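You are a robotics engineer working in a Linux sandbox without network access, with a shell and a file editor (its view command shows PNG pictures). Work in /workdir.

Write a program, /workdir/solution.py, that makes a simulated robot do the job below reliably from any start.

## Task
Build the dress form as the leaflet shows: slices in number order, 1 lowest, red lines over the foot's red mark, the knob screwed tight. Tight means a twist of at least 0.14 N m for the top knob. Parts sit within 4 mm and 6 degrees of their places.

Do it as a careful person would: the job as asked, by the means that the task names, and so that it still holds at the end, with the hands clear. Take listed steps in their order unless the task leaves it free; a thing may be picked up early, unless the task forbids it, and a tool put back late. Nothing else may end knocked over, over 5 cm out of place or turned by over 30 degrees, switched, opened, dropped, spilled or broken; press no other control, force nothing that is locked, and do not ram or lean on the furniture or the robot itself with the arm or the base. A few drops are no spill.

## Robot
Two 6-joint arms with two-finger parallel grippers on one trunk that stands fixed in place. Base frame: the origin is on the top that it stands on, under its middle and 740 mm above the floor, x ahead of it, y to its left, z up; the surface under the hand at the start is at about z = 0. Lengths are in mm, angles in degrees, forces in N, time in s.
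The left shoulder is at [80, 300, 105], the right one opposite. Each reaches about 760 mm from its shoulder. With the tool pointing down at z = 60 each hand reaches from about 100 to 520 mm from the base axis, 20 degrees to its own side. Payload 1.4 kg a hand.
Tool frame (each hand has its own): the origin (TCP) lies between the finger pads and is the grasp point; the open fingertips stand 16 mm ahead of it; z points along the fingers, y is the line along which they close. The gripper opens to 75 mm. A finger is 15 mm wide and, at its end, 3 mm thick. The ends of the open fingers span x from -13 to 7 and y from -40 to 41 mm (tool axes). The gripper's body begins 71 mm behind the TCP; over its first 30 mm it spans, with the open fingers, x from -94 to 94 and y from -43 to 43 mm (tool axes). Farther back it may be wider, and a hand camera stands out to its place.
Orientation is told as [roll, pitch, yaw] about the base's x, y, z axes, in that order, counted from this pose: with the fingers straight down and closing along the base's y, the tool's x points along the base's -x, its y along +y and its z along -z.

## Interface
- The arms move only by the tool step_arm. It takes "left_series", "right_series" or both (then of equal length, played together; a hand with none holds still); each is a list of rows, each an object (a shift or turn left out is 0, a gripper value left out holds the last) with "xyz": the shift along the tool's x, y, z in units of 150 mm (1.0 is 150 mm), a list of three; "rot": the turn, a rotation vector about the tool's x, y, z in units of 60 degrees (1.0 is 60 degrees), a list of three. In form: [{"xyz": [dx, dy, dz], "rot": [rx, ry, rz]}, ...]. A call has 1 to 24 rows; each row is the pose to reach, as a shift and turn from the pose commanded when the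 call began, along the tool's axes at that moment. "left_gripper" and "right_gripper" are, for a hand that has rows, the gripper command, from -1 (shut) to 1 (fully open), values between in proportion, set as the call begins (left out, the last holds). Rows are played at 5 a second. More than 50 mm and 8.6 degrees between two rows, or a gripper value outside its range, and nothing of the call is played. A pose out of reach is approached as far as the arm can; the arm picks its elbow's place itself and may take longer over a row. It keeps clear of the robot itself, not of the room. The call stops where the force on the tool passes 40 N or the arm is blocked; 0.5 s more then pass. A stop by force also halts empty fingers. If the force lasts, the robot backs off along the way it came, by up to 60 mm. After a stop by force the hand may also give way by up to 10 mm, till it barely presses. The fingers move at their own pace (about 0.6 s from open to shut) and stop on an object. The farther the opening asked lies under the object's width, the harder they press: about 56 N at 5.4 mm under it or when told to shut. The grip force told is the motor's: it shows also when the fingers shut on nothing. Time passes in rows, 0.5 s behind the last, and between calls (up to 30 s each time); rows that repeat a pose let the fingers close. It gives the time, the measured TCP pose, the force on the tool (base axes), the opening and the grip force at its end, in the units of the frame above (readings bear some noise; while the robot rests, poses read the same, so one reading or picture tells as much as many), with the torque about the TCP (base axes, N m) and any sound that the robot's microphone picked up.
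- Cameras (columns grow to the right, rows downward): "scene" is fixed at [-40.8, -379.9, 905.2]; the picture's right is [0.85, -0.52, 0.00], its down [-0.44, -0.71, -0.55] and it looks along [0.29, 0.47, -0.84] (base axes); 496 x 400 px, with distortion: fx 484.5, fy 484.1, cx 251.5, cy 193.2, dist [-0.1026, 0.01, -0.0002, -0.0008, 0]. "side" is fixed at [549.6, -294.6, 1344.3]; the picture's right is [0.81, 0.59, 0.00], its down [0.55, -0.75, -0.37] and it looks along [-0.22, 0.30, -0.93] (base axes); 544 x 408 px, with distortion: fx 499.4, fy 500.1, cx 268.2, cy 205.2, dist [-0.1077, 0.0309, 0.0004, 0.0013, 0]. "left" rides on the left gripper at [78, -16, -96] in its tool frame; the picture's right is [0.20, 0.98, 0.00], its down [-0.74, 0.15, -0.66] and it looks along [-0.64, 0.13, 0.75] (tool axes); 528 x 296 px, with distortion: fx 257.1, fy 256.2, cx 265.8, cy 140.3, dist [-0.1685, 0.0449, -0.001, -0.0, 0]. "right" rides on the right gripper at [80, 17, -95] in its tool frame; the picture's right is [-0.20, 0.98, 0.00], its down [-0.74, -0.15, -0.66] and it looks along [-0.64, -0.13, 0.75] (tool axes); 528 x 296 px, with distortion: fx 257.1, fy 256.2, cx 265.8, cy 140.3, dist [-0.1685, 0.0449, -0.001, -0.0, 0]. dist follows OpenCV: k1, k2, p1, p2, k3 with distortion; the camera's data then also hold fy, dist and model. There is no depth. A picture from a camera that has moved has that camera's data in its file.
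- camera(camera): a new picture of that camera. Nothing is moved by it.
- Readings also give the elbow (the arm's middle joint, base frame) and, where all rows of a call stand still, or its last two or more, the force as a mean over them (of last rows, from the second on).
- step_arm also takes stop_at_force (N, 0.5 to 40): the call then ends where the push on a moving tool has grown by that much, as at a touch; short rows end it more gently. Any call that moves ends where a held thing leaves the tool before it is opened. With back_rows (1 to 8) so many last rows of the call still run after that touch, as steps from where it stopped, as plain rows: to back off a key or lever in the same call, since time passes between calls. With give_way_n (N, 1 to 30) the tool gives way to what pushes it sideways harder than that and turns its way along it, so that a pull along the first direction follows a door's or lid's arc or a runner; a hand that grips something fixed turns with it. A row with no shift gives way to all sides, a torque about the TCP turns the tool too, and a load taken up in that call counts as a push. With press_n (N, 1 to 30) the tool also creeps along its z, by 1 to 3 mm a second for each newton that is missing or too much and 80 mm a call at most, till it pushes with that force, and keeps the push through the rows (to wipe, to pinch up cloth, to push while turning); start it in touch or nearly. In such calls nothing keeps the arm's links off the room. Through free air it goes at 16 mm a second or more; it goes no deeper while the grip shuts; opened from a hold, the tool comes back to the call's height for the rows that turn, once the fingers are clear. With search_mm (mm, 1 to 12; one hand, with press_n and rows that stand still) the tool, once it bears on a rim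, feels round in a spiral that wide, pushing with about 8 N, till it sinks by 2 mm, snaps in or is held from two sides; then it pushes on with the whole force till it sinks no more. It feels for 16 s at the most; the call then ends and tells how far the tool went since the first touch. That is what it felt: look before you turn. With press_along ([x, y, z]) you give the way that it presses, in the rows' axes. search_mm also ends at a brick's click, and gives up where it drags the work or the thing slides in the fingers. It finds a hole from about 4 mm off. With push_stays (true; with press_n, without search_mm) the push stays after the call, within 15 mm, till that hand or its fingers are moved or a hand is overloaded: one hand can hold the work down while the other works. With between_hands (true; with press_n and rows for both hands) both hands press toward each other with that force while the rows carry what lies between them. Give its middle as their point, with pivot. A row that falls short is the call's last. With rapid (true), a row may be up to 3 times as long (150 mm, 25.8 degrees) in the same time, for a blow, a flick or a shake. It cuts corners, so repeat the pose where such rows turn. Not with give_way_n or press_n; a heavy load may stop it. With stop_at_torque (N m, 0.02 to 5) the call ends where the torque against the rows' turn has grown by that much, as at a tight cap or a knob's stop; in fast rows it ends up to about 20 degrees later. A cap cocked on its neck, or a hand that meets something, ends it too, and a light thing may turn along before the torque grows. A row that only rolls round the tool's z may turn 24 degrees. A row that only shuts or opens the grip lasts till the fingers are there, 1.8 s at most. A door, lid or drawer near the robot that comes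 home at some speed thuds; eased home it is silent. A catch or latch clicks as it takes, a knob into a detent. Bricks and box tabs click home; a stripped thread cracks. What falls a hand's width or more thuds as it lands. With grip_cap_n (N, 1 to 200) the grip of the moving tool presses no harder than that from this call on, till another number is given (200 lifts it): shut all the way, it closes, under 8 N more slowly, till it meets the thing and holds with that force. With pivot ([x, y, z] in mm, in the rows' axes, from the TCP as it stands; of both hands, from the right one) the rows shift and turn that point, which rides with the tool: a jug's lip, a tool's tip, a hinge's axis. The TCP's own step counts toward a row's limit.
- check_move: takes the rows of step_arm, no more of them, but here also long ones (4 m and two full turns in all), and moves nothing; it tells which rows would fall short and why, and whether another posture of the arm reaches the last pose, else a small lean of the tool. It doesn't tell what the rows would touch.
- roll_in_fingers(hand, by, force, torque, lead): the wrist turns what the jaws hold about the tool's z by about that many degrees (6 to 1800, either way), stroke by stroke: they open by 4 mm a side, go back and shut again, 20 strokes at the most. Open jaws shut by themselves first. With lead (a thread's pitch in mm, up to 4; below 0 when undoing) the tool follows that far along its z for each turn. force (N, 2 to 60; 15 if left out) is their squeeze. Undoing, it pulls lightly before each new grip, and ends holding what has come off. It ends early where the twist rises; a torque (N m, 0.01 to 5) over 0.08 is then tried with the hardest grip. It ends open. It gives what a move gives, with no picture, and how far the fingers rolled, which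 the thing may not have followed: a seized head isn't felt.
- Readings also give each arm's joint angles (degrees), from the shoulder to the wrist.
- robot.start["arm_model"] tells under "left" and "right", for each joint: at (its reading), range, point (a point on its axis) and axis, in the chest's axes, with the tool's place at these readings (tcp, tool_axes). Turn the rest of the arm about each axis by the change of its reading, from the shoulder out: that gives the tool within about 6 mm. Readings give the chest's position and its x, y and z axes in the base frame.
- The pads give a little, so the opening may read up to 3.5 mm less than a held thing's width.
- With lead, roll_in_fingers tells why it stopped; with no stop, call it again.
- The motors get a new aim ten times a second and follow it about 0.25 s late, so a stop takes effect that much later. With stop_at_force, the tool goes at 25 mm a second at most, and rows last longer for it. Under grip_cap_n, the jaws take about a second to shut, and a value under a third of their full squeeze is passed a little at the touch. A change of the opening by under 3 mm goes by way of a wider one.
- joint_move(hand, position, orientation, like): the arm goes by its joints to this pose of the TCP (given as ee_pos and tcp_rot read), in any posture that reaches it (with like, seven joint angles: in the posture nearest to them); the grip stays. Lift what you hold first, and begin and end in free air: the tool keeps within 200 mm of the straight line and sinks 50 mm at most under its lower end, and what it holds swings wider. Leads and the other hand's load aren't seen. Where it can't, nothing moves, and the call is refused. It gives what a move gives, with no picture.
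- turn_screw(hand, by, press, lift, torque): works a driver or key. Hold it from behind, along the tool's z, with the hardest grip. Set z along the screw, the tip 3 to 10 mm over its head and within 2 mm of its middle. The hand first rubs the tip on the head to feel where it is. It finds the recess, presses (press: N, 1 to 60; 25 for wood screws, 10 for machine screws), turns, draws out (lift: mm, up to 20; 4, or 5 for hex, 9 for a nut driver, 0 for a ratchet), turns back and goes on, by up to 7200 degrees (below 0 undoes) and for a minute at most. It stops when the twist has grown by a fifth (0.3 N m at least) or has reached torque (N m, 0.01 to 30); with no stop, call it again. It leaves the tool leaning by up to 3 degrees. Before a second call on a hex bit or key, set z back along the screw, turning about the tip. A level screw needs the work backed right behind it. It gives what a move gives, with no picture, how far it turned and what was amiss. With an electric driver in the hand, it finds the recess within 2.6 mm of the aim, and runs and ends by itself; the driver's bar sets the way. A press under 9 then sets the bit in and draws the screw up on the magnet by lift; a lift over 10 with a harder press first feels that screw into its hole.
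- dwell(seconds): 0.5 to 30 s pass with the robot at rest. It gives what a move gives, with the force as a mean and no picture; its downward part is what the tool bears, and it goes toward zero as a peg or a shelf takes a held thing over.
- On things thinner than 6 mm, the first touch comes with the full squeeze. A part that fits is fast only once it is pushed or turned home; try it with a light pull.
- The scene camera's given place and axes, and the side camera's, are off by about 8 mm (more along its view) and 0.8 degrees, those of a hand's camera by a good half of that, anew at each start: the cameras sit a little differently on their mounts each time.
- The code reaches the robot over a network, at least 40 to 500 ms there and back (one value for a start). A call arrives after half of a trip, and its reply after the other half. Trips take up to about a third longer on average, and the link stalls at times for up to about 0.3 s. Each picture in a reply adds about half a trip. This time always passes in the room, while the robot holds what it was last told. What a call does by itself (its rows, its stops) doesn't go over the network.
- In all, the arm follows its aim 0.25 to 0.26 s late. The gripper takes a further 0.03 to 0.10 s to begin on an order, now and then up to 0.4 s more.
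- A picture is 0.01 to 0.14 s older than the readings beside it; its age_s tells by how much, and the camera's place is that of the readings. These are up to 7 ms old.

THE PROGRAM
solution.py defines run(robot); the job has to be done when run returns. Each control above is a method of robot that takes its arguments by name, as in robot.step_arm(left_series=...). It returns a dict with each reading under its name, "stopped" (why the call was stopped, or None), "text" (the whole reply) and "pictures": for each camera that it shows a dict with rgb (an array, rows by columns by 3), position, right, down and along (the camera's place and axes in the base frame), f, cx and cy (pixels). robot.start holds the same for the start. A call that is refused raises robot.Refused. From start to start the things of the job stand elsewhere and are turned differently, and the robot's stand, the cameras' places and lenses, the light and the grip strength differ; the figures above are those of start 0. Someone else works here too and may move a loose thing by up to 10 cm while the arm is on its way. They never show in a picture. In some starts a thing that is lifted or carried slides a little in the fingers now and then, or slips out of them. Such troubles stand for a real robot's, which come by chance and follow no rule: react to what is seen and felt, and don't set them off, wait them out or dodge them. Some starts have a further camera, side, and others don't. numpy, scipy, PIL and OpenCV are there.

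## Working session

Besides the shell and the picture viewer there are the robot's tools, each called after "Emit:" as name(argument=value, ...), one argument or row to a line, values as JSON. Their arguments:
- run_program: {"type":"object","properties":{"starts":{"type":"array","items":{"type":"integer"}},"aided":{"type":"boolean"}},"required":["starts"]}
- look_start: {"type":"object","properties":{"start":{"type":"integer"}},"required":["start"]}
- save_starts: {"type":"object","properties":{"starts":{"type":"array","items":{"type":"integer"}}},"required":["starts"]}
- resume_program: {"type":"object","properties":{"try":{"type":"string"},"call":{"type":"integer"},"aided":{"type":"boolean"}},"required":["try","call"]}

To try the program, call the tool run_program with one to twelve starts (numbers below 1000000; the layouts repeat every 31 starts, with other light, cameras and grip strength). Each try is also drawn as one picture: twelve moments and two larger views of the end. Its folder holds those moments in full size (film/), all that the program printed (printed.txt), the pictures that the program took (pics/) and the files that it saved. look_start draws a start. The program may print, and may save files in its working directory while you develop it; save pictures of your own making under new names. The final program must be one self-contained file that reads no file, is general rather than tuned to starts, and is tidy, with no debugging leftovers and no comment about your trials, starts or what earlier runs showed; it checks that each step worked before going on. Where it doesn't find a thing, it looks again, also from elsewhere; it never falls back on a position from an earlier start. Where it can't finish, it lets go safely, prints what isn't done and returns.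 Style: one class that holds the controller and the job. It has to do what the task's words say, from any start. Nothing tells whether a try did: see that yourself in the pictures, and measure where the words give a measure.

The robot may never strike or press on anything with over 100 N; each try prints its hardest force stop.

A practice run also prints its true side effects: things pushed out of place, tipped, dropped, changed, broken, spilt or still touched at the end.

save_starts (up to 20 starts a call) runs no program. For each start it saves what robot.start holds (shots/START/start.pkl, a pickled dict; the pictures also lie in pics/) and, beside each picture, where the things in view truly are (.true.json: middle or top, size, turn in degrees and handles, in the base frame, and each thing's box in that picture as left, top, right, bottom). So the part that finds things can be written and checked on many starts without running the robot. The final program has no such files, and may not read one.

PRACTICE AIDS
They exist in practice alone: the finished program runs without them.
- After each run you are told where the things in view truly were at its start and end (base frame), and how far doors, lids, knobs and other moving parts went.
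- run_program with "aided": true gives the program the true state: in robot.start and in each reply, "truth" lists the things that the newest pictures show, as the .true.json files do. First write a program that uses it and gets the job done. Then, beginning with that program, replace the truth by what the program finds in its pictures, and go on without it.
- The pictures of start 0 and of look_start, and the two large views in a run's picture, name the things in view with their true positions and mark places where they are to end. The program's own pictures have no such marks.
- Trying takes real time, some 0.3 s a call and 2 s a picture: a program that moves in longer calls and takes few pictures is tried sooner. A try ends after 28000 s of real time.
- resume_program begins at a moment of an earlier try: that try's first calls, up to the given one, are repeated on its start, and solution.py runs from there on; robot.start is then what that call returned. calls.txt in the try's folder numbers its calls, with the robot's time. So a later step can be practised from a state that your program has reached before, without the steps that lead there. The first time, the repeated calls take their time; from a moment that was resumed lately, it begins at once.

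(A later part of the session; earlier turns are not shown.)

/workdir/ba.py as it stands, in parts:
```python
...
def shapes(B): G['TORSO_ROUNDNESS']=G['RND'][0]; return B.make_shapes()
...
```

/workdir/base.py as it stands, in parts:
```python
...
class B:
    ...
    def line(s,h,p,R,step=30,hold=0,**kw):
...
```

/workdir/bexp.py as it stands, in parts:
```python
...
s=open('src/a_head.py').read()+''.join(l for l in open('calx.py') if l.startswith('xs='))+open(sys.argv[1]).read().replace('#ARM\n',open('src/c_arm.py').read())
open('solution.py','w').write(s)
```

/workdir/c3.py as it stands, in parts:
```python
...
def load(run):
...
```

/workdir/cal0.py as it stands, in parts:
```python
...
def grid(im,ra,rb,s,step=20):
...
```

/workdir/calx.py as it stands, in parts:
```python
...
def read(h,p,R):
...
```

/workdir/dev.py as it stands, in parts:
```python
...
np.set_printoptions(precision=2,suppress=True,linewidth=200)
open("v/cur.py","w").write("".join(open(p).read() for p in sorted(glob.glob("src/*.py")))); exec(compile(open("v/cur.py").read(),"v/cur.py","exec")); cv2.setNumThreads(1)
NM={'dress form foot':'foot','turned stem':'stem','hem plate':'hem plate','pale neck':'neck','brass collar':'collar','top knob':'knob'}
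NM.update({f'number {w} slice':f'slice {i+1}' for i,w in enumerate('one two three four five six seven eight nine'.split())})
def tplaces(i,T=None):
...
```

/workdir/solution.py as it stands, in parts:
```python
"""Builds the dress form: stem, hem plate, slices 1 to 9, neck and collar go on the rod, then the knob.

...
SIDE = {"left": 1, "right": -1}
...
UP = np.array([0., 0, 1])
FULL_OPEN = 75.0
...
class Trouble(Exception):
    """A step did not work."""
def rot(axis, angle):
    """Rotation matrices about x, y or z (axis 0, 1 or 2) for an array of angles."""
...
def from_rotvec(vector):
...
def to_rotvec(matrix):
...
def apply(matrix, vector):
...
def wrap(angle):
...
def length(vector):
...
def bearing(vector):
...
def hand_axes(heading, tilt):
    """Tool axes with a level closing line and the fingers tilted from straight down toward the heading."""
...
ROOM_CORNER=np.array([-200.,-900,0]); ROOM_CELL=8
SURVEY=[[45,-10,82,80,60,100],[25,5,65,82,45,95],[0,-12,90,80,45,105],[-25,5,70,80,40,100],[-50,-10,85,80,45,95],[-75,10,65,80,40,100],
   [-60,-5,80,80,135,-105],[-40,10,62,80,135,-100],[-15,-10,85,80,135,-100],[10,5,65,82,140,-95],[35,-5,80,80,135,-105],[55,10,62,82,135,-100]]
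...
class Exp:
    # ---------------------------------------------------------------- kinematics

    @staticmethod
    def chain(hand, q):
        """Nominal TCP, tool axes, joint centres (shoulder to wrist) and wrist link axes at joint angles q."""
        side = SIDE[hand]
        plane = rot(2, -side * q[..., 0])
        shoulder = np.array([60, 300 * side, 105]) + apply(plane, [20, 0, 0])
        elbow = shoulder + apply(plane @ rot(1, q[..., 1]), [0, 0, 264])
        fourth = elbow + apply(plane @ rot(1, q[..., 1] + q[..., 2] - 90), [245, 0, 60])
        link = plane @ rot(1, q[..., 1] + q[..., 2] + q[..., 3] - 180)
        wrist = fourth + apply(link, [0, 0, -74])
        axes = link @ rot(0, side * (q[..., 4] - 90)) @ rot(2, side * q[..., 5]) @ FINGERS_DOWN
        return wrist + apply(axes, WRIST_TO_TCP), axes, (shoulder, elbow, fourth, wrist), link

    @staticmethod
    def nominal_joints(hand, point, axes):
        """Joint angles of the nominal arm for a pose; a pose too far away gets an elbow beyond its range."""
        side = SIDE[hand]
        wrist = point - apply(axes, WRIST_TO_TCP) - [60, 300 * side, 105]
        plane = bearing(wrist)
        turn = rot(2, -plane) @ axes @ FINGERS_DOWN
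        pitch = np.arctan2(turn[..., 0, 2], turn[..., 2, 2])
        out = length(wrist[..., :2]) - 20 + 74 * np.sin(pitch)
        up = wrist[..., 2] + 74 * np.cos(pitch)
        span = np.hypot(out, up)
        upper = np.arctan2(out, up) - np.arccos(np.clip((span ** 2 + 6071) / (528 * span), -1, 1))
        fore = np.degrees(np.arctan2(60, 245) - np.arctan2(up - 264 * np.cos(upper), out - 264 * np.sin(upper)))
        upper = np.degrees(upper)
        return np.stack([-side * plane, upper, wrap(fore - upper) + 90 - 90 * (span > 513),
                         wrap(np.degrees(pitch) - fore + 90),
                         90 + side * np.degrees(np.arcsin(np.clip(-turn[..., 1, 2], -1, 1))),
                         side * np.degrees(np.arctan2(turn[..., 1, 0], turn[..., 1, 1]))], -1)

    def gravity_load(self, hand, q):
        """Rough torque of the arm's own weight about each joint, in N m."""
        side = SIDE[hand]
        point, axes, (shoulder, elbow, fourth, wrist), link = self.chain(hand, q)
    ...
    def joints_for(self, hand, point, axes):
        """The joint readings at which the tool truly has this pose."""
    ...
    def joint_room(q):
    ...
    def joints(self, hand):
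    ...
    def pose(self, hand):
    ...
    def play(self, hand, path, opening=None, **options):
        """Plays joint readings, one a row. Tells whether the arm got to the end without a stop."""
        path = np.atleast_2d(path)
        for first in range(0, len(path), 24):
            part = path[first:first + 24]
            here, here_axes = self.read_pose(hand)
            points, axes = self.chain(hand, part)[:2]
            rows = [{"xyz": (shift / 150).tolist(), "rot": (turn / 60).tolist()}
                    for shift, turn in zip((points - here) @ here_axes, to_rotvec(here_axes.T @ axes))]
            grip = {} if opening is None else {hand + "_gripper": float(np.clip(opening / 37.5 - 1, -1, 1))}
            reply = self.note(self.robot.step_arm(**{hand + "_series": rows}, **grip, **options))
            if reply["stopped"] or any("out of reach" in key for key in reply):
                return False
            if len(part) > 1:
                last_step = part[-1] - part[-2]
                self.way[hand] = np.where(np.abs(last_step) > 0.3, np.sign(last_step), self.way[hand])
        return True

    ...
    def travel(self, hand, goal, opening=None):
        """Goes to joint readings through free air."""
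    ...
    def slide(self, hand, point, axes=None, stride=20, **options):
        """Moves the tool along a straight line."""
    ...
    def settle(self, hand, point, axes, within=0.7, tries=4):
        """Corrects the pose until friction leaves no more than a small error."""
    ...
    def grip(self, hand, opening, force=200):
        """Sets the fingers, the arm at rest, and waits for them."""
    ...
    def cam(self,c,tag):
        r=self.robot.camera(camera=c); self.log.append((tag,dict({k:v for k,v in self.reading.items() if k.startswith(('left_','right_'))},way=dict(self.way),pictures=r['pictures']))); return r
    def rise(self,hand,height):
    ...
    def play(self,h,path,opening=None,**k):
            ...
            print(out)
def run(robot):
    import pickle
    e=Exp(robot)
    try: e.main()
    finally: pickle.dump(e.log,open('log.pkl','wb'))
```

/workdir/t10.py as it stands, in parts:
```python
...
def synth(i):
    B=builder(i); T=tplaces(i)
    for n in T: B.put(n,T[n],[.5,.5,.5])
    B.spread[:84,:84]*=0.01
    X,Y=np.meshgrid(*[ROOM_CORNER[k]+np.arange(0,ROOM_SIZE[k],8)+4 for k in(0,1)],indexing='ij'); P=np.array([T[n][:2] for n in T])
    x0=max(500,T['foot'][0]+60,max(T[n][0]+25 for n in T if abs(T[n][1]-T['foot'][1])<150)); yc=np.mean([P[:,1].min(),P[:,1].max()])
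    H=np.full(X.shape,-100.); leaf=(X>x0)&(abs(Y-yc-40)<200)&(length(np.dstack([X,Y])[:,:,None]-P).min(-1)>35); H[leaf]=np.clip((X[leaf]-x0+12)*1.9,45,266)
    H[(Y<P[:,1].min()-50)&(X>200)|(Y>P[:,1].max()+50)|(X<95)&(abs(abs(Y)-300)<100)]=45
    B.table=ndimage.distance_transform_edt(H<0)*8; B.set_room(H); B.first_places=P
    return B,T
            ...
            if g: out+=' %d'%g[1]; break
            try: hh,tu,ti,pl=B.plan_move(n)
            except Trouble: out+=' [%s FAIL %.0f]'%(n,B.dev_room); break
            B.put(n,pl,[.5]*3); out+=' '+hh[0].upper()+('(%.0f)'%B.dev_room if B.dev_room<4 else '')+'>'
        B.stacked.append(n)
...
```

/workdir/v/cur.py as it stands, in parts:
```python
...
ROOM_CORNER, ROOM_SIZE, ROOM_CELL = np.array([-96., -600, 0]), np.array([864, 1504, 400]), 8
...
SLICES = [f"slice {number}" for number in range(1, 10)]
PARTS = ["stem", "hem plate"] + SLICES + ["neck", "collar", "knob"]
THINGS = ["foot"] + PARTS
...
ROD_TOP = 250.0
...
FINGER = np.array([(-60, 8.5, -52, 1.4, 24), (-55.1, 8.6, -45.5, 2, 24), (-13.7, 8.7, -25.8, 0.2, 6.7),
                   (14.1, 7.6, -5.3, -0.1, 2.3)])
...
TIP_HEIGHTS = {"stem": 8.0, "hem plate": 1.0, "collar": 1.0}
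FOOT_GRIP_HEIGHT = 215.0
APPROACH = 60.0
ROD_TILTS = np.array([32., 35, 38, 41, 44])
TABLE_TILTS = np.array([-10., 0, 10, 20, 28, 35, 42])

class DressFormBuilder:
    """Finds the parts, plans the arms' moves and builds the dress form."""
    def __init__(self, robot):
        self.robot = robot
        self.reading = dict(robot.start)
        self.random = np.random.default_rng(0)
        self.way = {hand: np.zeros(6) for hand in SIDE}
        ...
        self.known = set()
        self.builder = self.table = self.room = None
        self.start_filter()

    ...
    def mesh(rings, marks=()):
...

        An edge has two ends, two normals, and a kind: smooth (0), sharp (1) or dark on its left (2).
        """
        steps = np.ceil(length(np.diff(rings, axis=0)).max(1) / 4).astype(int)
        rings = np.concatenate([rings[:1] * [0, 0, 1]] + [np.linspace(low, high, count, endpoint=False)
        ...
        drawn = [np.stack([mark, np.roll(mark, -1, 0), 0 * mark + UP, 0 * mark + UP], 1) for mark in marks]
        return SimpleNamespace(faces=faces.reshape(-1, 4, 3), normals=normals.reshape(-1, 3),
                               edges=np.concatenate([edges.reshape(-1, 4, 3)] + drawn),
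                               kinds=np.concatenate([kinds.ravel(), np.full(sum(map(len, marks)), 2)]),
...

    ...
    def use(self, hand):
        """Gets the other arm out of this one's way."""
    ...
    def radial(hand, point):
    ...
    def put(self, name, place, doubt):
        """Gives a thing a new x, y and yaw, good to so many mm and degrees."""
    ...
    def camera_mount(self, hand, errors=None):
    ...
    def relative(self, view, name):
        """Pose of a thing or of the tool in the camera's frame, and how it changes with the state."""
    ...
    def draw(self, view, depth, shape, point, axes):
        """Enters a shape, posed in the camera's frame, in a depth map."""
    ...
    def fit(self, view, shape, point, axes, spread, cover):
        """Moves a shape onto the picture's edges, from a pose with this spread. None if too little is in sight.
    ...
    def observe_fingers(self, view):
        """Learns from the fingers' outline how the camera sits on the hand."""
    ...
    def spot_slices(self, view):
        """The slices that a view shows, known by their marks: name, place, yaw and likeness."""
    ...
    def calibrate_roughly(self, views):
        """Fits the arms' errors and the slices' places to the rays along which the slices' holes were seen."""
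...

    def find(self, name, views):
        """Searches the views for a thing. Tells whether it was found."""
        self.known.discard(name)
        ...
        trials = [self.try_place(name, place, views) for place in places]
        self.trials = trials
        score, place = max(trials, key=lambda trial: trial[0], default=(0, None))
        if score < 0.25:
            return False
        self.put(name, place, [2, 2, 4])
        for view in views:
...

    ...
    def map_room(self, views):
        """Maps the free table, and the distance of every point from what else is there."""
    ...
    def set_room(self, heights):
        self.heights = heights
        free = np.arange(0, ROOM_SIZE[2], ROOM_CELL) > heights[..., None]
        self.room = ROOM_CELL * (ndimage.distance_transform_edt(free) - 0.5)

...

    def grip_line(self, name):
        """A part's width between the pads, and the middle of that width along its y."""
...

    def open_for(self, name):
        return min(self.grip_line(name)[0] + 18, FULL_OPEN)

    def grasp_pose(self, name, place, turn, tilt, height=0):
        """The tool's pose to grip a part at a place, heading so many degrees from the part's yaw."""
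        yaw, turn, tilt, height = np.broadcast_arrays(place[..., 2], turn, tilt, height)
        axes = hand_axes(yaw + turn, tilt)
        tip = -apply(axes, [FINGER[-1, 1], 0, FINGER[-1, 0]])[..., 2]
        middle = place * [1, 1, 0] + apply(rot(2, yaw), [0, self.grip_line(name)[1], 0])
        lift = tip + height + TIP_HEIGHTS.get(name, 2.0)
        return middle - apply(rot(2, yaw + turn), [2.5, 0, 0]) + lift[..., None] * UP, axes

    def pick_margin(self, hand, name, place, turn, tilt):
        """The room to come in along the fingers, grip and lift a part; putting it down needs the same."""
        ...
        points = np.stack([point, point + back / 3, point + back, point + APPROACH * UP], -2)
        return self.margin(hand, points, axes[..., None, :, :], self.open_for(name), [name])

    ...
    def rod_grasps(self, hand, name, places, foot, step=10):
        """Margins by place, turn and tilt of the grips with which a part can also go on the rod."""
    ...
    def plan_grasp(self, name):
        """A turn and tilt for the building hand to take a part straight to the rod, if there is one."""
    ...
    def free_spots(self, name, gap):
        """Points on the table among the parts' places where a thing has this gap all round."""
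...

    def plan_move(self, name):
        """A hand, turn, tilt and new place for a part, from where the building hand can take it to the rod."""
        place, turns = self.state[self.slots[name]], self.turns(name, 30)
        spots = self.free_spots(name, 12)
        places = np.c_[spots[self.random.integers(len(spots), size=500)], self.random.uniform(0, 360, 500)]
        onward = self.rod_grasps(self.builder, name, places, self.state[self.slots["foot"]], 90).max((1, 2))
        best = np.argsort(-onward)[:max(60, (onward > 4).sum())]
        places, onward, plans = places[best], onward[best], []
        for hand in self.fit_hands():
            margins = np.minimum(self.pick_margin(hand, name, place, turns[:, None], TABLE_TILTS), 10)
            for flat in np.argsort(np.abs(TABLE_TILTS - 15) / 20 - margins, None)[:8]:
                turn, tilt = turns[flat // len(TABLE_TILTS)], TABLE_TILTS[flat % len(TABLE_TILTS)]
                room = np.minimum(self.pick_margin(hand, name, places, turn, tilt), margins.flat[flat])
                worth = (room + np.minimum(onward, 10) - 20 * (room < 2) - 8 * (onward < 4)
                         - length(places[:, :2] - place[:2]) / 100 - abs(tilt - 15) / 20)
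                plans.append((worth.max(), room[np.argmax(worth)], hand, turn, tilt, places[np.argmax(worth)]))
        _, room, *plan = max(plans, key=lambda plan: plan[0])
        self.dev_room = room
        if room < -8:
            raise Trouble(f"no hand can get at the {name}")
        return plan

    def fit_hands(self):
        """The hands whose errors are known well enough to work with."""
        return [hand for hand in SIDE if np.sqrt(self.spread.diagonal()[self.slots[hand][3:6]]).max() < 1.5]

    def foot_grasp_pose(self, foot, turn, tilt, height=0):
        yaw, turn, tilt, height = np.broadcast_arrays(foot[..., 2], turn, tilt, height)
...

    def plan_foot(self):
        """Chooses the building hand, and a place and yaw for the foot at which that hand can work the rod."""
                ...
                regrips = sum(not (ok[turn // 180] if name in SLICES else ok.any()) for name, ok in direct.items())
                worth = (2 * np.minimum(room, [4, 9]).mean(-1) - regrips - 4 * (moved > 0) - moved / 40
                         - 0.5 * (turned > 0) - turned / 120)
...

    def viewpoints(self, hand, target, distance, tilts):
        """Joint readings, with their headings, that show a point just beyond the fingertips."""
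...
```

```bash
cd /workdir; cat > ed.py <<'E'
def sub(f,a,b):
    f='src/'+f+'.py' if '.' not in f else f
    s=open(f).read(); assert s.count(a)==1,(f,a,s.count(a)); open(f,'w').write(s.replace(a,b))
def method(f,name,text):
    "replace a whole method"
    import re
    f='src/'+f+'.py'; s=open(f).read(); m=re.search(r'(    @staticmethod\n)?    def %s\('%name,s); assert m,name
    n=re.search(r'\n\n(?=    @|    def |    # ---|\ndef )',s[m.end():]); j=m.end()+n.start()+1 if n else len(s)
    text=text.strip('\n')
    open(f,'w').write(s[:m.start()]+(text+'\n'+s[j:] if text else s[j+1:]))
E
python3 - <<'E'
from ed import *
sub('ab_parts',"TABLE_TILTS = np.array([-10., 0, 10, 20, 28, 35, 42])","TABLE_TILTS = np.array([-28., -18, -9, 0, 10, 20, 28, 35, 42])")
sub('b_shapes',"""        return SimpleNamespace(faces=faces.reshape(-1, 4, 3), normals=normals.reshape(-1, 3),
""","""        turned = rings.reshape(-1, 3) @ rot(2, np.arange(0, 360, 5))
        across = turned[..., 1] * (np.abs(turned[..., 0]) < 8)
        return SimpleNamespace(faces=faces.reshape(-1, 4, 3), normals=normals.reshape(-1, 3),
                               spans=np.c_[across.min(1), across.max(1)],
""")
sub('b_shapes',"""        An edge has two ends, two normals, and a kind: smooth (0), sharp (1) or dark on its left (2).
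""","""        An edge has two ends, two normals, and a kind: smooth (0), sharp (1) or dark on its left (2).
        The spans tell where the pads meet the body, for every 5 degrees of the hand's heading.
""")
sub('b_shapes',"self.builder = self.table = self.room = None","self.first_scores = {}\n        self.builder = self.table = self.room = self.first_places = None")
method('f_plan','grip_line','''
    def grip_line(self, name, turn):
        """A part's width between the pads when the hand heads so far from its yaw, and the middle of that width."""
        spans = self.shapes[name].spans[np.round(np.asarray(turn) / 5).astype(int) % 72]
        return np.ptp(spans, axis=-1), spans.mean(-1)
''')
method('f_plan','open_for','''
    def open_for(self, name, turn=0):
        return min(np.max(self.grip_line(name, turn)[0]) + 18, FULL_OPEN)
''')
method('f_plan','grasp_pose','''
    def grasp_pose(self, name, place, turn, tilt, height=0):
        """The tool's pose to grip a part at a place, heading so many degrees from the part's yaw."""
        yaw, turn, tilt, height = np.broadcast_arrays(place[..., 2], turn, tilt, height)
        axes = hand_axes(yaw + turn, tilt)
        tips = FINGER[-1, 0] * axes[..., 2, 2:] + FINGER[-1, 1:3] * axes[..., 2, :1]
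        offset = np.stack([np.full(yaw.shape, -2.5), self.grip_line(name, turn)[1],
                           height + TIP_HEIGHTS.get(name, 2.0) - tips.min(-1)], -1)
        return place * [1, 1, 0] + apply(rot(2, yaw + turn), offset), axes
''')
sub('f_plan',"axes[..., None, :, :], self.open_for(name), [name])","axes[..., None, :, :], self.open_for(name, turn), [name])")
method('f_plan','plan_move','''
    def plan_move(self, name):
        """A hand, turn, tilt and new place for a part, from where the building hand can take it to the rod."""
        place = self.state[self.slots[name]]
        spots = self.free_spots(name, 12)
        places = np.c_[spots[self.random.integers(len(spots), size=500)], self.random.uniform(0, 360, 500)]
        onward = self.rod_grasps(self.builder, name, places, self.state[self.slots["foot"]], 90).max((1, 2))
        best = np.argsort(-onward)[:max(60, (onward > 4).sum())]
        places, onward, grips, plans = places[best], onward[best], [], []
        for hand, turn in itertools.product(self.fit_hands(), range(0, 360, 15)):
            if self.grip_line(name, turn)[0] < FULL_OPEN - 8:
                skew = abs(wrap(2 * turn)) / 2 * (name in SLICES)
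                margins = np.minimum(self.pick_margin(hand, name, place, turn, TABLE_TILTS), 10)
                worths = margins - 3 * (skew > 0) - skew / 45 - np.abs(TABLE_TILTS - 15) / 20
                grips += [(worths[k], margins[k], hand, turn, TABLE_TILTS[k]) for k in np.argsort(-worths)[:3]]
        for worth, margin, hand, turn, tilt in sorted(grips, reverse=True)[:12]:
            room = np.minimum(self.pick_margin(hand, name, places, turn, tilt), margin)
            worth = (worth - margin + room + np.minimum(onward, 10) - 20 * (room < 2) - 8 * (onward < 4)
                     - length(places[:, :2] - place[:2]) / 100)
            plans.append((worth.max(), room[np.argmax(worth)], hand, turn, tilt, places[np.argmax(worth)]))
        _, room, *plan = max(plans, key=lambda plan: plan[0])
        self.dev_room = room
        if room < -8:
            raise Trouble(f"no hand can get at the {name}")
        return plan
''')
method('f_plan','foot_grasp_pose','''
    @staticmethod
    def foot_grasp_pose(foot, turn, tilt):
        return foot * [1, 1, 0] + FOOT_GRIP_HEIGHT * UP, hand_axes(foot[..., 2] + turn, tilt)

    def plan_foot_stroke(self, goal):
        """The hand, grip and end place of the one grip on the rod that takes the foot nearest to its goal."""
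        foot = self.state[self.slots["foot"]]
        wanted = wrap(goal[2] - foot[2])
        turn, tilt, share, shift = (grid.ravel() for grid in np.meshgrid(
            np.add.outer(range(0, 360, 90), [-20, 0, 20]).ravel(), [38, 46], np.linspace(0, 1, 9), [0, 1]))
        change = np.c_[shift[:, None] * (goal - foot)[:2], share * np.clip(wanted, -80, 80)]
        places = foot + np.array([0, 0, 0.5, 1, 1])[:, None] * change[:, None]
        points, axes = self.foot_grasp_pose(places, turn[:, None], tilt[:, None])
        points -= np.array([APPROACH, 0, 0, 0, APPROACH])[:, None] * axes[..., 2]
        gain = (np.abs(change[:, 2]) + length(change[:, :2]) - 15 * (turn % 90 > 0) - tilt / 8
                - 12 * shift * (length((goal - foot)[:2]) < 10))
        plans = []
        for hand in self.fit_hands():
            margins = self.margin(hand, points, axes, ROD_OPENING, ["foot"])
            worth = gain + 10 * np.minimum(margins, 6) - 30 * (hand != self.builder)
            best = np.argmax(worth)
            plans.append((worth[best], margins[best], hand, turn[best], tilt[best], places[best, -1]))
        _, room, *plan = max(plans, key=lambda plan: plan[0])
        if room < 0:
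            raise Trouble("no hand can get at the rod")
        return plan
''')
sub('f_plan',"- regrips - 4 * (moved > 0) - moved / 40","- regrips - 4 * (moved > 0) - 4 * (moved > 42) - moved / 40")
sub('ab_parts',"FOOT_GRIP_HEIGHT = 215.0\n","FOOT_GRIP_HEIGHT = 215.0\nROD_OPENING = 48.0\n")
sub('e_find',"        self.trials = trials\n","")
sub('e_find',"        self.heights = heights\n","")
sub('e_find',"def find(self, name, views):","def find(self, name, views, share=0.0):")
sub('e_find','''"""Searches the views for a thing. Tells whether it was found."""''','''"""Searches the views for a thing, which must score this share of what it first did. Tells if it was found."""''')
sub('e_find',"""        if score < 0.25:
            return False
""","""        if score < max(0.25, share * self.first_scores.get(name, 0)):
            return False
        self.first_scores.setdefault(name, score)
""")
sub('t10.py',"out+=' '+hh[0].upper()+","out+=' '+hh[0].upper()+('/%d'%tu if n in SLICES and tu%180 else '')+")
sub('t10.py',"if abs(T[n][1]-T['foot'][1])<150))",")+25)")
sub('t10.py',"(Y<P[:,1].min()-50)&(X>200)|(Y>P[:,1].max()+50)","(Y<P[:,1].min()-60)&(X>200)|(Y>P[:,1].max()+70)")
E
cat > src/g_job.py <<'E'

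    # ---------------------------------------------------------------- looking round

    def survey(self, scatter=0):
        """Views of the whole table from both hands."""
        views = []
        for hand in ("right", "left"):
            self.use(hand)
            for q in SURVEY:
                self.travel(hand, q + scatter * self.random.uniform(-1, 1, 6) * [1, 0, 0, 0, 1, 1], 0)
                views.append(self.look(hand))
        return views

    def explore(self):
        """Learns the arms' errors, finds the things and maps the room, keeping high until that is known."""
        cells = ROOM_CORNER[:2] + ROOM_CELL * np.dstack(np.indices(ROOM_SIZE[:2] // ROOM_CELL))
        self.set_room(np.where(length(np.abs(cells) - [60, 300]) > 150, 270, -100))
        for hand in SIDE:
            self.rise(hand, 315)
        views = self.survey()
        self.calibrate_roughly(views)
        if not self.known:
            raise Trouble("no slice is in sight")
        for index, view in enumerate(views):
            if index % len(SURVEY) < 2:
                self.observe_fingers(view)
            for name in sorted(self.known):
                self.observe(view, name)
        for name in SLICES + ["foot", "collar", "knob", "neck", "stem", "hem plate"]:
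            if name not in self.known:
                self.find(name, views)
        self.map_room(views)
        self.first_places = np.array([self.place(name)[0][:2] for name in self.known])

    def views_of(self, target, distance, tilts, count):
        """Views of a point, by the building hand if it can: the handiest one, or several from different sides."""
        for hand in sorted(self.fit_hands(), key=lambda hand: hand != self.builder):
            choices, headings = self.viewpoints(hand, target, distance, tilts)
            if len(choices):
                self.use(hand)
                for share in np.linspace(0.1, 0.9, count):
                    aside = np.abs(headings - np.quantile(headings, share)) * (count > 1)
                    self.travel(hand, choices[np.argmin(length(choices - self.aim[hand]) + 10 * aside)])
                    yield self.look(hand)
                return

    def search(self, name):
        """Finds a thing that is not where it was: first near there, then all over the table."""
        self.known.discard(name)
        if name in self.first_scores or name in SLICES:
            views = list(self.views_of(self.place(name)[0], 380, [-20, -10, 0, 10, 20], 3))
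            if views and self.find(name, views, 0.75):
                return
        for share in (0.75, 0.6):
            if self.find(name, self.survey(10), share):
                return
        raise Trouble(f"the {name} is not to be found")

    def observe_form(self, view):
        """Learns from the rod, the foot and the top of the stack. Tells which of them the view bears out."""
        fits = {name: self.observe(view, name) for name in ["rod", "foot"] + self.stacked[-2:]}
        return {name for name, found in fits.items() if found and found.good}

    def check_foot(self):
        """Looks at the foot from two sides, and searches for it if it is not where it should be."""
        views = self.views_of(self.place("foot")[0] + 40 * UP, 330, [0, 10, 20, 30], 2)
        if not any(["foot" in self.observe_form(view) for view in views]):
            self.search("foot")

    # ---------------------------------------------------------------- holding parts

    def load_pose(self, hand):
        """The held part's pose in the tool's frame."""
        place, turn = self.camera_mount(hand)
        return place + turn @ self.held[hand].point, turn @ self.held[hand].axes

    def carry_pose(self, hand, point, axes):
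        """The tool's pose at which the held part has this pose."""
        offset, turn = self.load_pose(hand)
        return point - apply(axes @ turn.T, offset), axes @ turn.T

    def load_place(self, hand):
        """Where the held part's base is."""
        point, axes = self.pose(hand)
        return point + axes @ self.load_pose(hand)[0]

    def load_balls(self, hand):
        if not self.held[hand]:
            return None
        shape, (offset, turn) = self.shapes[self.held[hand].name], self.load_pose(hand)
        rim = rot(2, np.arange(90, 450, 30))[..., 0] * (shape.spans[::6, 1:] - 6)
        centres = np.vstack([rim, [0, 0, 0]]) + shape.height / 2 * UP
        return np.c_[offset + centres @ turn.T, np.full(len(centres), max(shape.height / 2 + 2, 8))]

    def feel_load(self, hand):
        """Notices by the fingers' opening that the held part has slipped out."""
        held = self.held[hand]
        if held and self.opening(hand) < 0.5 * held.width:
            self.state[self.slots[held.name][:2]] = self.load_place(hand)[:2]
            self.known.discard(held.name)
            self.held[hand] = None
            raise Trouble(f"the {held.name} slipped out of the fingers")

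    def measure_load(self, view):
        """Finds in a view how the part sits in the fingers; it may have slid, or swung about the closing line."""
        held, turn = self.held[view.hand], self.camera_mount(view.hand)[1]
        frame = np.kron(np.eye(2), turn)
        pivot, best = self.relative(view, "tool")[0], None
        for swing, doubt in [(0, 1), (0, 3), (-12, 3), (12, 3), (-25, 3), (25, 3)]:
            spin = from_rotvec(swing * turn[1])
            spread = frame.T @ np.diag(np.square(doubt * np.array([1.5, 1.5, 1.5, 1.5, 2, 2]))) @ frame
            found = self.fit(view, self.shapes[held.name], pivot + spin @ (held.point - pivot), spin @ held.axes,
                             spread, view.finger_depth)
            if found and (best is None or found.score * found.agreement > 1.1 * best.score * best.agreement):
                best = found
            if best and best.score * best.agreement > 0.85 * held.clarity:
                break
        if best is None or best.score * best.agreement < 0.15:
            raise Trouble(f"the {held.name} can't be made out in the fingers")
        held.point, held.axes, held.clarity = best.point, best.axes, best.score * best.agreement
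        view.hand_depth = self.draw(view, view.finger_depth.copy(), self.shapes[held.name], held.point, held.axes)
        return best

    def confirm(self, view, name):
        """Checks in a close view that a part still lies where it is believed to be, and refines that place."""
        slots = self.slots[name]
        self.spread[slots, slots] += np.square([1, 1, 1.5])
        found = self.observe(view, name)
        there = [seen for seen in self.spot_slices(view) if length(seen.place[:2] - self.state[slots][:2]) < 15]
        if not (found and found.good) or any(seen.name != name and seen.likeness > 0.62 for seen in there):
            self.known.discard(name)
            raise Trouble(f"the {name} is not where it was")

    def pick(self, hand, name, turn, tilt):
        """Takes a part up from the table."""
        def goal(back):
            point, axes = self.grasp_pose(name, self.state[self.slots[name]], turn, tilt)
            return point - back * axes[:, 2], axes

        self.use(hand)
        self.travel(hand, self.joints_for(hand, *goal(APPROACH)), self.open_for(name, turn))
        self.confirm(self.look(hand), name)
        self.slide(hand, *goal(28))
        view = self.look(hand)
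        self.observe(view, name)
        self.slide(hand, *goal(0), stride=8)
        self.settle(hand, *goal(0), within=1.0)
        self.grip(hand, 0)
        if abs(self.opening(hand) + 2 - self.grip_line(name, turn)[0]) > 5 + 6 * (name in SLICES and turn % 180 > 0):
            self.grip(hand, self.open_for(name, turn))
            self.slide(hand, *goal(APPROACH))
            self.known.discard(name)
            raise Trouble(f"the fingers missed the {name}")
        view.q, view.way = self.joints(hand), self.way[hand]
        point, axes, _ = self.relative(view, name)
        self.held[hand] = SimpleNamespace(name=name, point=point, axes=axes, width=self.opening(hand), clarity=0.5,
                                          opening=self.open_for(name, turn), turn=turn)
        self.slide(hand, self.pose(hand)[0] + APPROACH * UP)
        self.measure_load(self.look(hand))

    def let_go(self, hand):
        """Opens the fingers and draws back along them."""
        held, self.held[hand] = self.held[hand], None
        self.grip(hand, held.opening if held else ROD_OPENING)
        self.back_off(hand)

    def back_off(self, hand):
        point, axes = self.pose(hand)
        ways = np.linspace(point - APPROACH * axes[:, 2], point, 12, endpoint=False)
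        reached = self.joint_room(hand, self.joints_for(hand, ways, axes)) > 0
        if reached.any():
            self.slide(hand, ways[np.argmax(reached)])

    def put_down(self, hand, place):
        """Sets the held part on the table."""
        def goal(height):
            return self.carry_pose(hand, np.r_[place[:2], height], rot(2, place[2]))

        name = self.held[hand].name
        self.travel(hand, self.joints_for(hand, *goal(APPROACH)))
        self.measure_load(self.look(hand))
        self.slide(hand, *goal(10))
        self.slide(hand, *goal(-1), stride=6)
        self.put(name, np.r_[self.load_place(hand)[:2], place[2]], [2, 2, 4])
        self.let_go(hand)
        self.confirm(self.look(hand), name)

    def free_hands(self):
        """Puts down whatever is still held, at the nearest place with room."""
        for hand, held in self.held.items():
            if held:
                spots = self.free_spots(held.name, 12)
                spots = spots[self.random.integers(len(spots), size=200)]
                places = np.c_[spots, self.radial(hand, spots) - held.turn + self.random.uniform(-70, 70, 200)]
                points, axes = self.carry_pose(hand, places[:, None] * [1, 1, 0] + np.outer([0, APPROACH], UP),
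                                               rot(2, places[:, 2:]))
                room = self.margin(hand, points, axes, held.opening)
                nearness = -length(spots - self.load_place(hand)[:2]) / 100
                self.put_down(hand, places[np.argmax(np.minimum(room, 12) + nearness)])

    # ---------------------------------------------------------------- the job

    def set_foot(self):
        """Turns the foot by its rod, and shifts it if need be, to where the building hand can thread the slices."""
        if "foot" not in self.known:
            self.search("foot")
        self.builder, goal = self.plan_foot()
        for _ in range(6):
            self.check_foot()
            miss = goal - self.state[self.slots["foot"]]
            if length(miss[:2]) < 10 and abs(wrap(miss[2])) < 7:
                return
            self.move_foot(*self.plan_foot_stroke(goal))
        raise Trouble("the foot could not be set right")

    def move_foot(self, hand, turn, tilt, end):
        """Grips the rod and turns the foot on the table, or lifts it a little if it also has to shift."""
        self.use(hand)
        point, axes = self.foot_grasp_pose(self.state[self.slots["foot"]], turn, tilt)
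        self.travel(hand, self.joints_for(hand, point - APPROACH * axes[:, 2], axes), ROD_OPENING)
        shift = end - self.state[self.slots["foot"]]
        if "rod" not in self.observe_form(self.look(hand)):
            return
        start = self.state[self.slots["foot"]]
        self.slide(hand, *self.foot_grasp_pose(start, turn, tilt))
        self.settle(hand, *self.foot_grasp_pose(start, turn, tilt))
        self.grip(hand, 0)
        if self.opening(hand) > 2:
            point, axes = self.foot_grasp_pose(start + shift, turn, tilt)
            if length(shift[:2]) > 1:
                self.settle(hand, self.pose(hand)[0] + 9 * UP, self.pose(hand)[1], within=2, lag=8)
                self.slide(hand, point + 9 * UP, axes, stride=5, lag=8)
                self.slide(hand, point, axes, stride=4, lag=8)
            else:
                self.swing(hand, *self.foot_grasp_pose(start + np.outer(np.linspace(0, 1, 20), shift), turn, tilt))
            self.slide(hand, point, axes)
            self.put("foot", start + shift, [2, 2, 6])
        self.let_go(hand)

    def swing(self, hand, points, axes, opening=None, **options):
        """Follows poses, one a row."""
        return self.play(hand, self.joints_for(hand, points, axes), opening, **options)

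    def fetch(self, name):
        """Takes a part in the building hand, first laying it elsewhere if it can't go from where it is to the rod."""
        for _ in range(4):
            if name not in self.known:
                self.search(name)
            grasp = self.plan_grasp(name)
            if grasp:
                return self.pick(self.builder, name, *grasp)
            hand, turn, tilt, place = self.plan_move(name)
            self.pick(hand, name, turn, tilt)
            self.put_down(hand, place)
        raise Trouble(f"no grip takes the {name} to the rod")

    def rod_pose(self, height, offset=(0, 0, 0)):
        """The tool's pose with its part's base at a height on the rod, offset along and across the hand and in yaw."""
        held, (point, axes) = self.held[self.builder], self.place("foot")
        shift = axes @ rot(2, held.yaw + held.turn) @ [offset[0], offset[1], height]
        return self.carry_pose(self.builder, point + shift, axes @ rot(2, held.yaw + offset[2]))

    def aim_at_rod(self):
        """Brings the held part over the rod, looking at both until they line up."""
        hand, held = self.builder, self.held[self.builder]
        rooms = {}
        for held.yaw in [0] if held.name in SLICES else range(0, 360, 10):
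            points, axes = map(np.array, zip(self.rod_pose(ROD_TOP + 15), self.rod_pose(self.release_height())))
            aside = abs(wrap(bearing(axes[0, :, 2]) - self.radial(hand, points[0])))
            rooms[held.yaw] = min(self.margin(hand, points, axes, held.opening, ["foot"]), 6) - aside / 30
        held.yaw = max(rooms, key=rooms.get)
        if rooms[held.yaw] < -6:
            raise Trouble(f"the {held.name} sits too badly in the fingers")
        self.travel(hand, self.joints_for(hand, *self.rod_pose(ROD_TOP + 15)))
        for _ in range(3):
            view = self.look(hand)
            self.measure_load(view)
            seen = self.observe_form(view)
            if seen and length(self.rod_pose(ROD_TOP + 15)[0] - self.pose(hand)[0]) < 3:
                return
            self.slide(hand, *self.rod_pose(ROD_TOP + 15))
        if not seen:
            self.free_hands()
            self.set_foot()
            raise Trouble("the rod is not where it was")

    def release_height(self):
        return max(self.seat() + 1.5, ROD_TOP - 85)

    def lower(self, height, offset):
        """Lowers the held part along the rod. Tells whether it got there; the soft arm gives way if it is held up."""
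        self.slide(self.builder, *self.rod_pose(height, offset), stride=6)
        return self.load_place(self.builder)[2] < height + 3

    def thread(self):
        """Puts the held part on the rod, trying a little to each side if it meets the rod's end."""
        hand = self.builder
        for along, across in ROD_TRIES:
            self.slide(hand, *self.rod_pose(ROD_TOP + 4, (along, across, 0)))
            self.settle(hand, *self.rod_pose(ROD_TOP + 4, (along, across, 0)))
            if self.lower(max(ROD_TOP - 10, self.release_height()), (along, across, 0)):
                for twist in (0, 4, -4, 8, -8):
                    if (self.lower(max(ROD_TOP - 26, self.release_height()), (along, across, twist))
                            and self.lower(self.release_height(), (along, across, twist))):
                        return
                    self.slide(hand, *self.rod_pose(ROD_TOP - 9, (along, across, twist)))
            self.slide(hand, self.pose(hand)[0] + (ROD_TOP + 15 - self.load_place(hand)[2]) * UP)
            view = self.look(hand)
            self.measure_load(view)
            self.observe_form(view)
        raise Trouble(f"the {self.held[hand].name} does not go on the rod")

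    def stack(self, name):
        """Fetches a part, threads it and checks that it has slid to its seat."""
        self.fetch(name)
        self.aim_at_rod()
        self.thread()
        self.stacked.append(name)
        self.let_go(self.builder)
        seat = self.place("foot")[0] + self.seat() * UP
        for count in (1, 3):
            if any(name in self.observe_form(view) for view in self.views_of(seat, 280, [0, 10, 20, 30, 40], count)):
                return
        self.stacked.pop()
        self.known.discard(name)
        raise Trouble(f"the {name} is not on its seat")

    def persist(self, step, *arguments):
        """Repeats a step that went wrong, a few times at most."""
        for tries_left in range(5, -1, -1):
            try:
                self.free_hands()
                return step(*arguments)
            except Trouble as trouble:
                if not tries_left:
                    raise
                print(f"{trouble}; trying again")

    def build(self):
        try:
            self.explore()
            self.persist(self.set_foot)
            for name in PARTS[:-1]:
                self.persist(self.stack, name)
            self.persist(self.fit_knob)
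            print("The dress form is built and its knob is tight.")
        except (Trouble, self.robot.Refused) as trouble:
            print(f"Stopped: {trouble}. Not done: {', '.join(name for name in PARTS if name not in self.stacked)}.")
        for hand in SIDE:
            with contextlib.suppress(Trouble, self.robot.Refused):
                self.free_hands()
                self.use(hand)


def run(robot):
    DressFormBuilder(robot).build()
E
python3 - <<'E'
from ed import *
sub('ab_parts',"TABLE_TILTS =","ROD_TRIES = [(0, 0), (2, 0), (-2, 0), (0, 2), (0, -2), (4, 0), (-4, 0), (0, 0)]\nTABLE_TILTS =")
E
cat > dbg.py <<'E'
import pickle,time,traceback,os,json
np.set_printoptions(precision=1,suppress=True,linewidth=200)
NM={'dress form foot':'foot','turned stem':'stem','hem plate':'hem plate','pale neck':'neck','brass collar':'collar','top knob':'knob'}
NM.update({f'number {w} slice':f'slice {i+1}' for i,w in enumerate('one two three four five six seven eight nine'.split())})
class Tap:
    def __init__(s,r,n=0): s.r=r; s.n=n; s.start=r.start; s.Refused=r.Refused; s.T={}; s.calls=[]; s.take(r.start)
    def take(s,rep):
        for t in rep.get('truth') or []: s.T[NM.get(t['name'],t['name'])]=t
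    def __getattr__(s,k):
        def f(**a):
            s.n+=1; rep=getattr(s.r,k)(**a); s.take(rep)
            s.calls.append((s.n,k,{x:y for x,y in a.items() if 'series' not in x},{x:y for x,y in rep.items() if x not in('pictures','truth')}))
            if rep.get('stopped') or any('out of reach' in x for x in rep): print('  !call',s.n,'stopped',str(rep.get('stopped'))[:100],[x[:30] for x in rep if 'reach' in x])
            if k!='camera':
                for x in rep:
                    if 'sound' in x or 'heard' in x or 'microphone' in x: s.sounds=getattr(s,'sounds',[]) if 'sounds' in s.__dict__ else []; s.sounds.append((s.n,rep[x]))
            return rep
        return f
KEEP='way aim aim_lost held stacked known first_scores builder table room first_places state spread mount posture random'.split()
class Dbg(DressFormBuilder):
    verbose=0
    def __init__(s,robot,snap=None):
        s.log=[]; s.out=open('detail.txt','w')
        if snap:
            d=pickle.load(open(snap,'rb')); robot.start.setdefault('pictures',{}); robot.start['pictures']=d['pics']
        DressFormBuilder.__init__(s,Tap(robot,d['n'] if snap else 0)); s.pics={h:{k:v for k,v in robot.start['pictures'][h].items() if k!='rgb'} for h in SIDE}
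        if snap: s.__dict__.update(d['vars']); s.reading=dict(d['reading'],**{k:v for k,v in robot.start.items() if k!='pictures'})
    def say(s,*a): print(s.robot.n,*a,file=s.out,flush=True)
    def snap(s,tag): pickle.dump(dict(n=s.robot.n,pics=s.pics,reading={k:v for k,v in s.reading.items() if k!='pictures'},vars={k:getattr(s,k) for k in KEEP+[x for x in getattr(s,'more',[])] if hasattr(s,k)}),open('snap_%s_%d.pkl'%(tag.replace(' ',''),s.robot.n),'wb'))
    def look(s,hand):
        v=DressFormBuilder.look(s,hand); import copy,sys
        s.log.append(dict(n=s.robot.n,hand=hand,by=sys._getframe(1).f_code.co_name,picture={k:x for k,x in v.picture.items() if k!='rgb'},way=v.way,opening=v.opening,state=s.state.copy(),spread=s.spread.copy(),posture=dict(s.posture),held=copy.deepcopy(s.held),known=set(s.known),stacked=list(s.stacked),truth=dict(s.robot.T)))
        return v
    def observe(s,view,name):
        f=DressFormBuilder.observe(s,view,name)
        if s.verbose: s.say('   see',name,None if f is None else 'sc %.2f ag %.2f su %.1f sh %.2f %s %s'%(f.score,f.agreement,f.surprise,f.share,f.change,'' if f.good else 'BAD'))
        return f
    def find(s,*a):
        v,s.verbose=s.verbose,0; r=DressFormBuilder.find(s,*a); s.verbose=v; s.say('find',a[0],r,s.state[s.slots[a[0]]],s.first_scores.get(a[0])); return r
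    def measure_load(s,view):
        h=view.hand; p0,a0=s.load_pose(h); f=DressFormBuilder.measure_load(s,view); p,a=s.load_pose(h); t=s.robot.T.get(s.held[h].name); A=s.pose(h)[1]@a
        s.say('   load sc %.2f ag %.2f'%(f.score,f.agreement),'moved',p-p0,to_rotvec(a@a0.T),'tilt %.1f'%np.degrees(np.arccos(A[2,2])),'true',t and t['tilt'],'w %.1f'%s.opening(h)); return f
    def pick(s,*a): s.say('pick',*a,s.state[s.slots[a[1]]]); s.picks=getattr(s,'picks',0)+1; return DressFormBuilder.pick(s,*a)
    def put_down(s,*a): s.say('put',*a); return DressFormBuilder.put_down(s,*a)
    def move_foot(s,*a): s.say('move foot',s.state[s.slots['foot']],*a); return DressFormBuilder.move_foot(s,*a)
    def lower(s,height,offset):
        ok=DressFormBuilder.lower(s,height,offset); h=s.builder; held=s.held[h]; p,A=s.place('foot')
        e=(s.load_place(h)-p-height*UP)@(A@rot(2,held.yaw+held.turn)); s.say('   lower',round(height),offset,ok,e); s.blocks=getattr(s,'blocks',0)+(not ok); return ok
    def explore(s):
        DressFormBuilder.explore(s); s.verbose=1; T=s.robot.T
        print('found',len(s.known),'missing',set(THINGS)-s.known,'hands',s.fit_hands(),'off',{n:int(length(s.place(n)[0][:2]-T[n]['centre'][:2])) for n in s.known if n in T and length(s.place(n)[0][:2]-T[n]['centre'][:2])>8})
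    def persist(s,step,*a):
        tag=a[0] if a else step.__name__; s.snap(tag); s.say('=====',tag); s.picks=s.blocks=0
        r=DressFormBuilder.persist(s,step,*a); s.sum=getattr(s,'sum','')+' %s:%d/%d'%(tag[:2]+tag[-1],s.picks,s.blocks); return r
    def done(s):
        print('picks/blocks',getattr(s,'sum',''),'calls',s.robot.n,'t',s.reading.get('t'))
        pickle.dump(s.log,open('log.pkl','wb')); pickle.dump(s.robot.calls,open('calls.pkl','wb')); s.snap('end')
def guarded(B,f):
    try: f()
    except Exception: traceback.print_exc()
    finally: B.done()
E
cat > d1.py <<'E'
class X(Dbg):
    def fit_knob(s): pass
def run(robot):
    B=X(robot); guarded(B,B.build)
E
cat > build.py <<'E'
import sys,glob
s=''.join(open(p).read() for p in sorted(glob.glob('src/*.py')))
if len(sys.argv)>1: s=s[:s.index('\ndef run(robot)')]+'\n'+open('dbg.py').read()+open(sys.argv[1]).read()
compile(s,'solution.py','exec'); open('solution.py','w').write(s)
E
python3 build.py d1.py; (python3 t10.py 1 5 7 10 16 17 > v/p0.txt 2>&1 & python3 t10.py 13 19 25 26 28 29 > v/p1.txt 2>&1; wait); cat v/p0.txt v/p1.txt
```

```text
1 r r 388 moved 0 turned 35  L> 35 L> 38 38 L(2)> 35 L> 35 L> 35 R/150> 35 35 L> 35 L> 44 35 35 35 35 24s
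5 l r 182 moved 32 turned 165  41 41 R> 41 38 38 L> 41 R> 41 41 L> 41 L> 41 L> 41 41 R> 41 R> 41 23s
7 l r 370 moved 0 turned 119  35 32 35 35 35 L> 35 L> 35 R> 41 L> 35 35 R/15> 35 44 32 32 12s
10 l r 259 moved 0 turned -64  35 32 32 35 35 35 L/60> 35 L> 35 32 L/210> 35 L> 44 35 32 35 11s
16 l r 386 moved 0 turned 32  35 35 35 35 32 L> 35 L> 35 L/135> 35 R> 35 L> 35 35 35 41 R> 35 14s
17 l r 383 moved 0 turned -121  35 35 35 L> 35 35 35 L> 35 R> 44 R> 35 44 L(-4)> 35 35 R> 44 35 16s
13 l r 287 moved 0 turned -43  35 32 35 35 L/30> 35 35 35 L> 32 35 35 L/45> 35 32 32 32 11s
19 l r 304 moved 0 turned 0  32 32 38 L/195(3)> 41 R> 41 L/210> 41 L> 41 R/195> 38 38 L> 38 41 32 32 44 17s
25 l r 308 moved 0 turned 36  32 32 32 L/345> 32 L> 32 L> 32 32 R> 35 32 32 L/195> 32 32 32 38 11s
26 l r 307 moved 0 turned -98  32 32 32 L> 32 L> 32 L> 32 32 R> 32 32 32 L> 32 32 32 32 13s
28 l r 350 moved 0 turned 38  35 41 R> 41 35 L/330(1)> 35 L> 35 35 44 R> 35 35 R> 35 32 32 32 9s
29 l r 316 moved 0 turned 35  32 32 32 32 L/15> 32 L> 32 R> 32 R> 38 R> 32 R> 32 R/315> 32 32 32 32 15s
```

Emit:
run_program(
  starts=[0],
  aided=true,
)

```text
start 0: the program ran to its end; ended at 288 s after 160 calls; force stops 0; side effects: df plate is still touched; df leaflet is still touched; picture: runs/015_start0/film.png
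truly, at the start (base frame, mm): dress form foot middle [329.0, 107.0, 125.0], turned -91.0 degrees; turned stem middle [259.0, 219.0, 16.0], turned 3.0 degrees; hem plate middle [509.0, 387.0, 5.0], turned -16.0 degrees; number one slice middle [342.0, -16.0, 9.0], turned 0.0 degrees; number two slice middle [419.0, 298.0, 9.0], turned 158.0 degrees; number three slice middle [192.0, 178.0, 9.0], turned -101.0 degrees; number four slice middle [226.0, 289.0, 9.0], turned 158.0 degrees; number five slice middle [232.0, -55.0, 9.0], turned 76.0 degrees; number six slice middle [108.0, 26.0, 9.0], turned 114.0 degrees; number seven slice middle [348.0, -162.0, 9.0], turned -170.0 degrees; number eight slice middle [373.0, 205.0, 9.0], turned 179.0 degrees; number nine slice middle [446.0, -1.0, 9.0], turned -84.0 degrees; pale neck middle [258.0, 24.0, 9.0], turned 86.0 degrees; brass collar middle [229.0, -201.0, 5.0], turned 144.0 degrees; top knob middle [349.0, -89.0, 14.0], turned -45.0 degrees; peg rail middle [330.0, -276.0, 22.0], turned 0.0 degrees
truly, at the end (base frame, mm): dress form foot middle [330.0, 115.0, 125.0], turned 162.0 degrees; turned stem middle [330.0, 114.0, 36.0], turned -45.0 degrees; hem plate middle [573.0, 306.0, 5.0], turned 14.0 degrees; number one slice middle [342.0, -16.0, 9.0], turned 0.0 degrees; number two slice middle [419.0, 298.0, 9.0], turned 158.0 degrees; number three slice middle [192.0, 178.0, 9.0], turned -101.0 degrees; number four slice middle [226.0, 289.0, 9.0], turned 158.0 degrees; number five slice middle [232.0, -55.0, 9.0], turned 76.0 degrees; number six slice middle [108.0, 26.0, 9.0], turned 114.0 degrees; number seven slice middle [348.0, -162.0, 9.0], turned -170.0 degrees; number eight slice middle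 [373.0, 205.0, 9.0], turned 179.0 degrees; number nine slice middle [446.0, -1.0, 9.0], turned -84.0 degrees; pale neck middle [258.0, 24.0, 9.0], turned 86.0 degrees; brass collar middle [229.0, -201.0, 5.0], turned 144.0 degrees; top knob middle [349.0, -89.0, 14.0], turned -45.0 degrees; leaflet middle [651.0, 46.0, 133.0], turned -91.0 degrees
found 15 missing set() hands ['left', 'right'] off {}
the fingers missed the hem plate; trying again
the fingers missed the hem plate; trying again
a pose is out of the left arm's reach; trying again
the left arm found no free way; trying again
the left arm found no free way; trying again
Stopped: the left arm found no free way. Not done: hem plate, slice 1, slice 2, slice 3, slice 4, slice 5, slice 6, slice 7, slice 8, slice 9, neck, collar, knob.
picks/blocks  set:0/0 stm:1/0 calls 160 t 288.3
```

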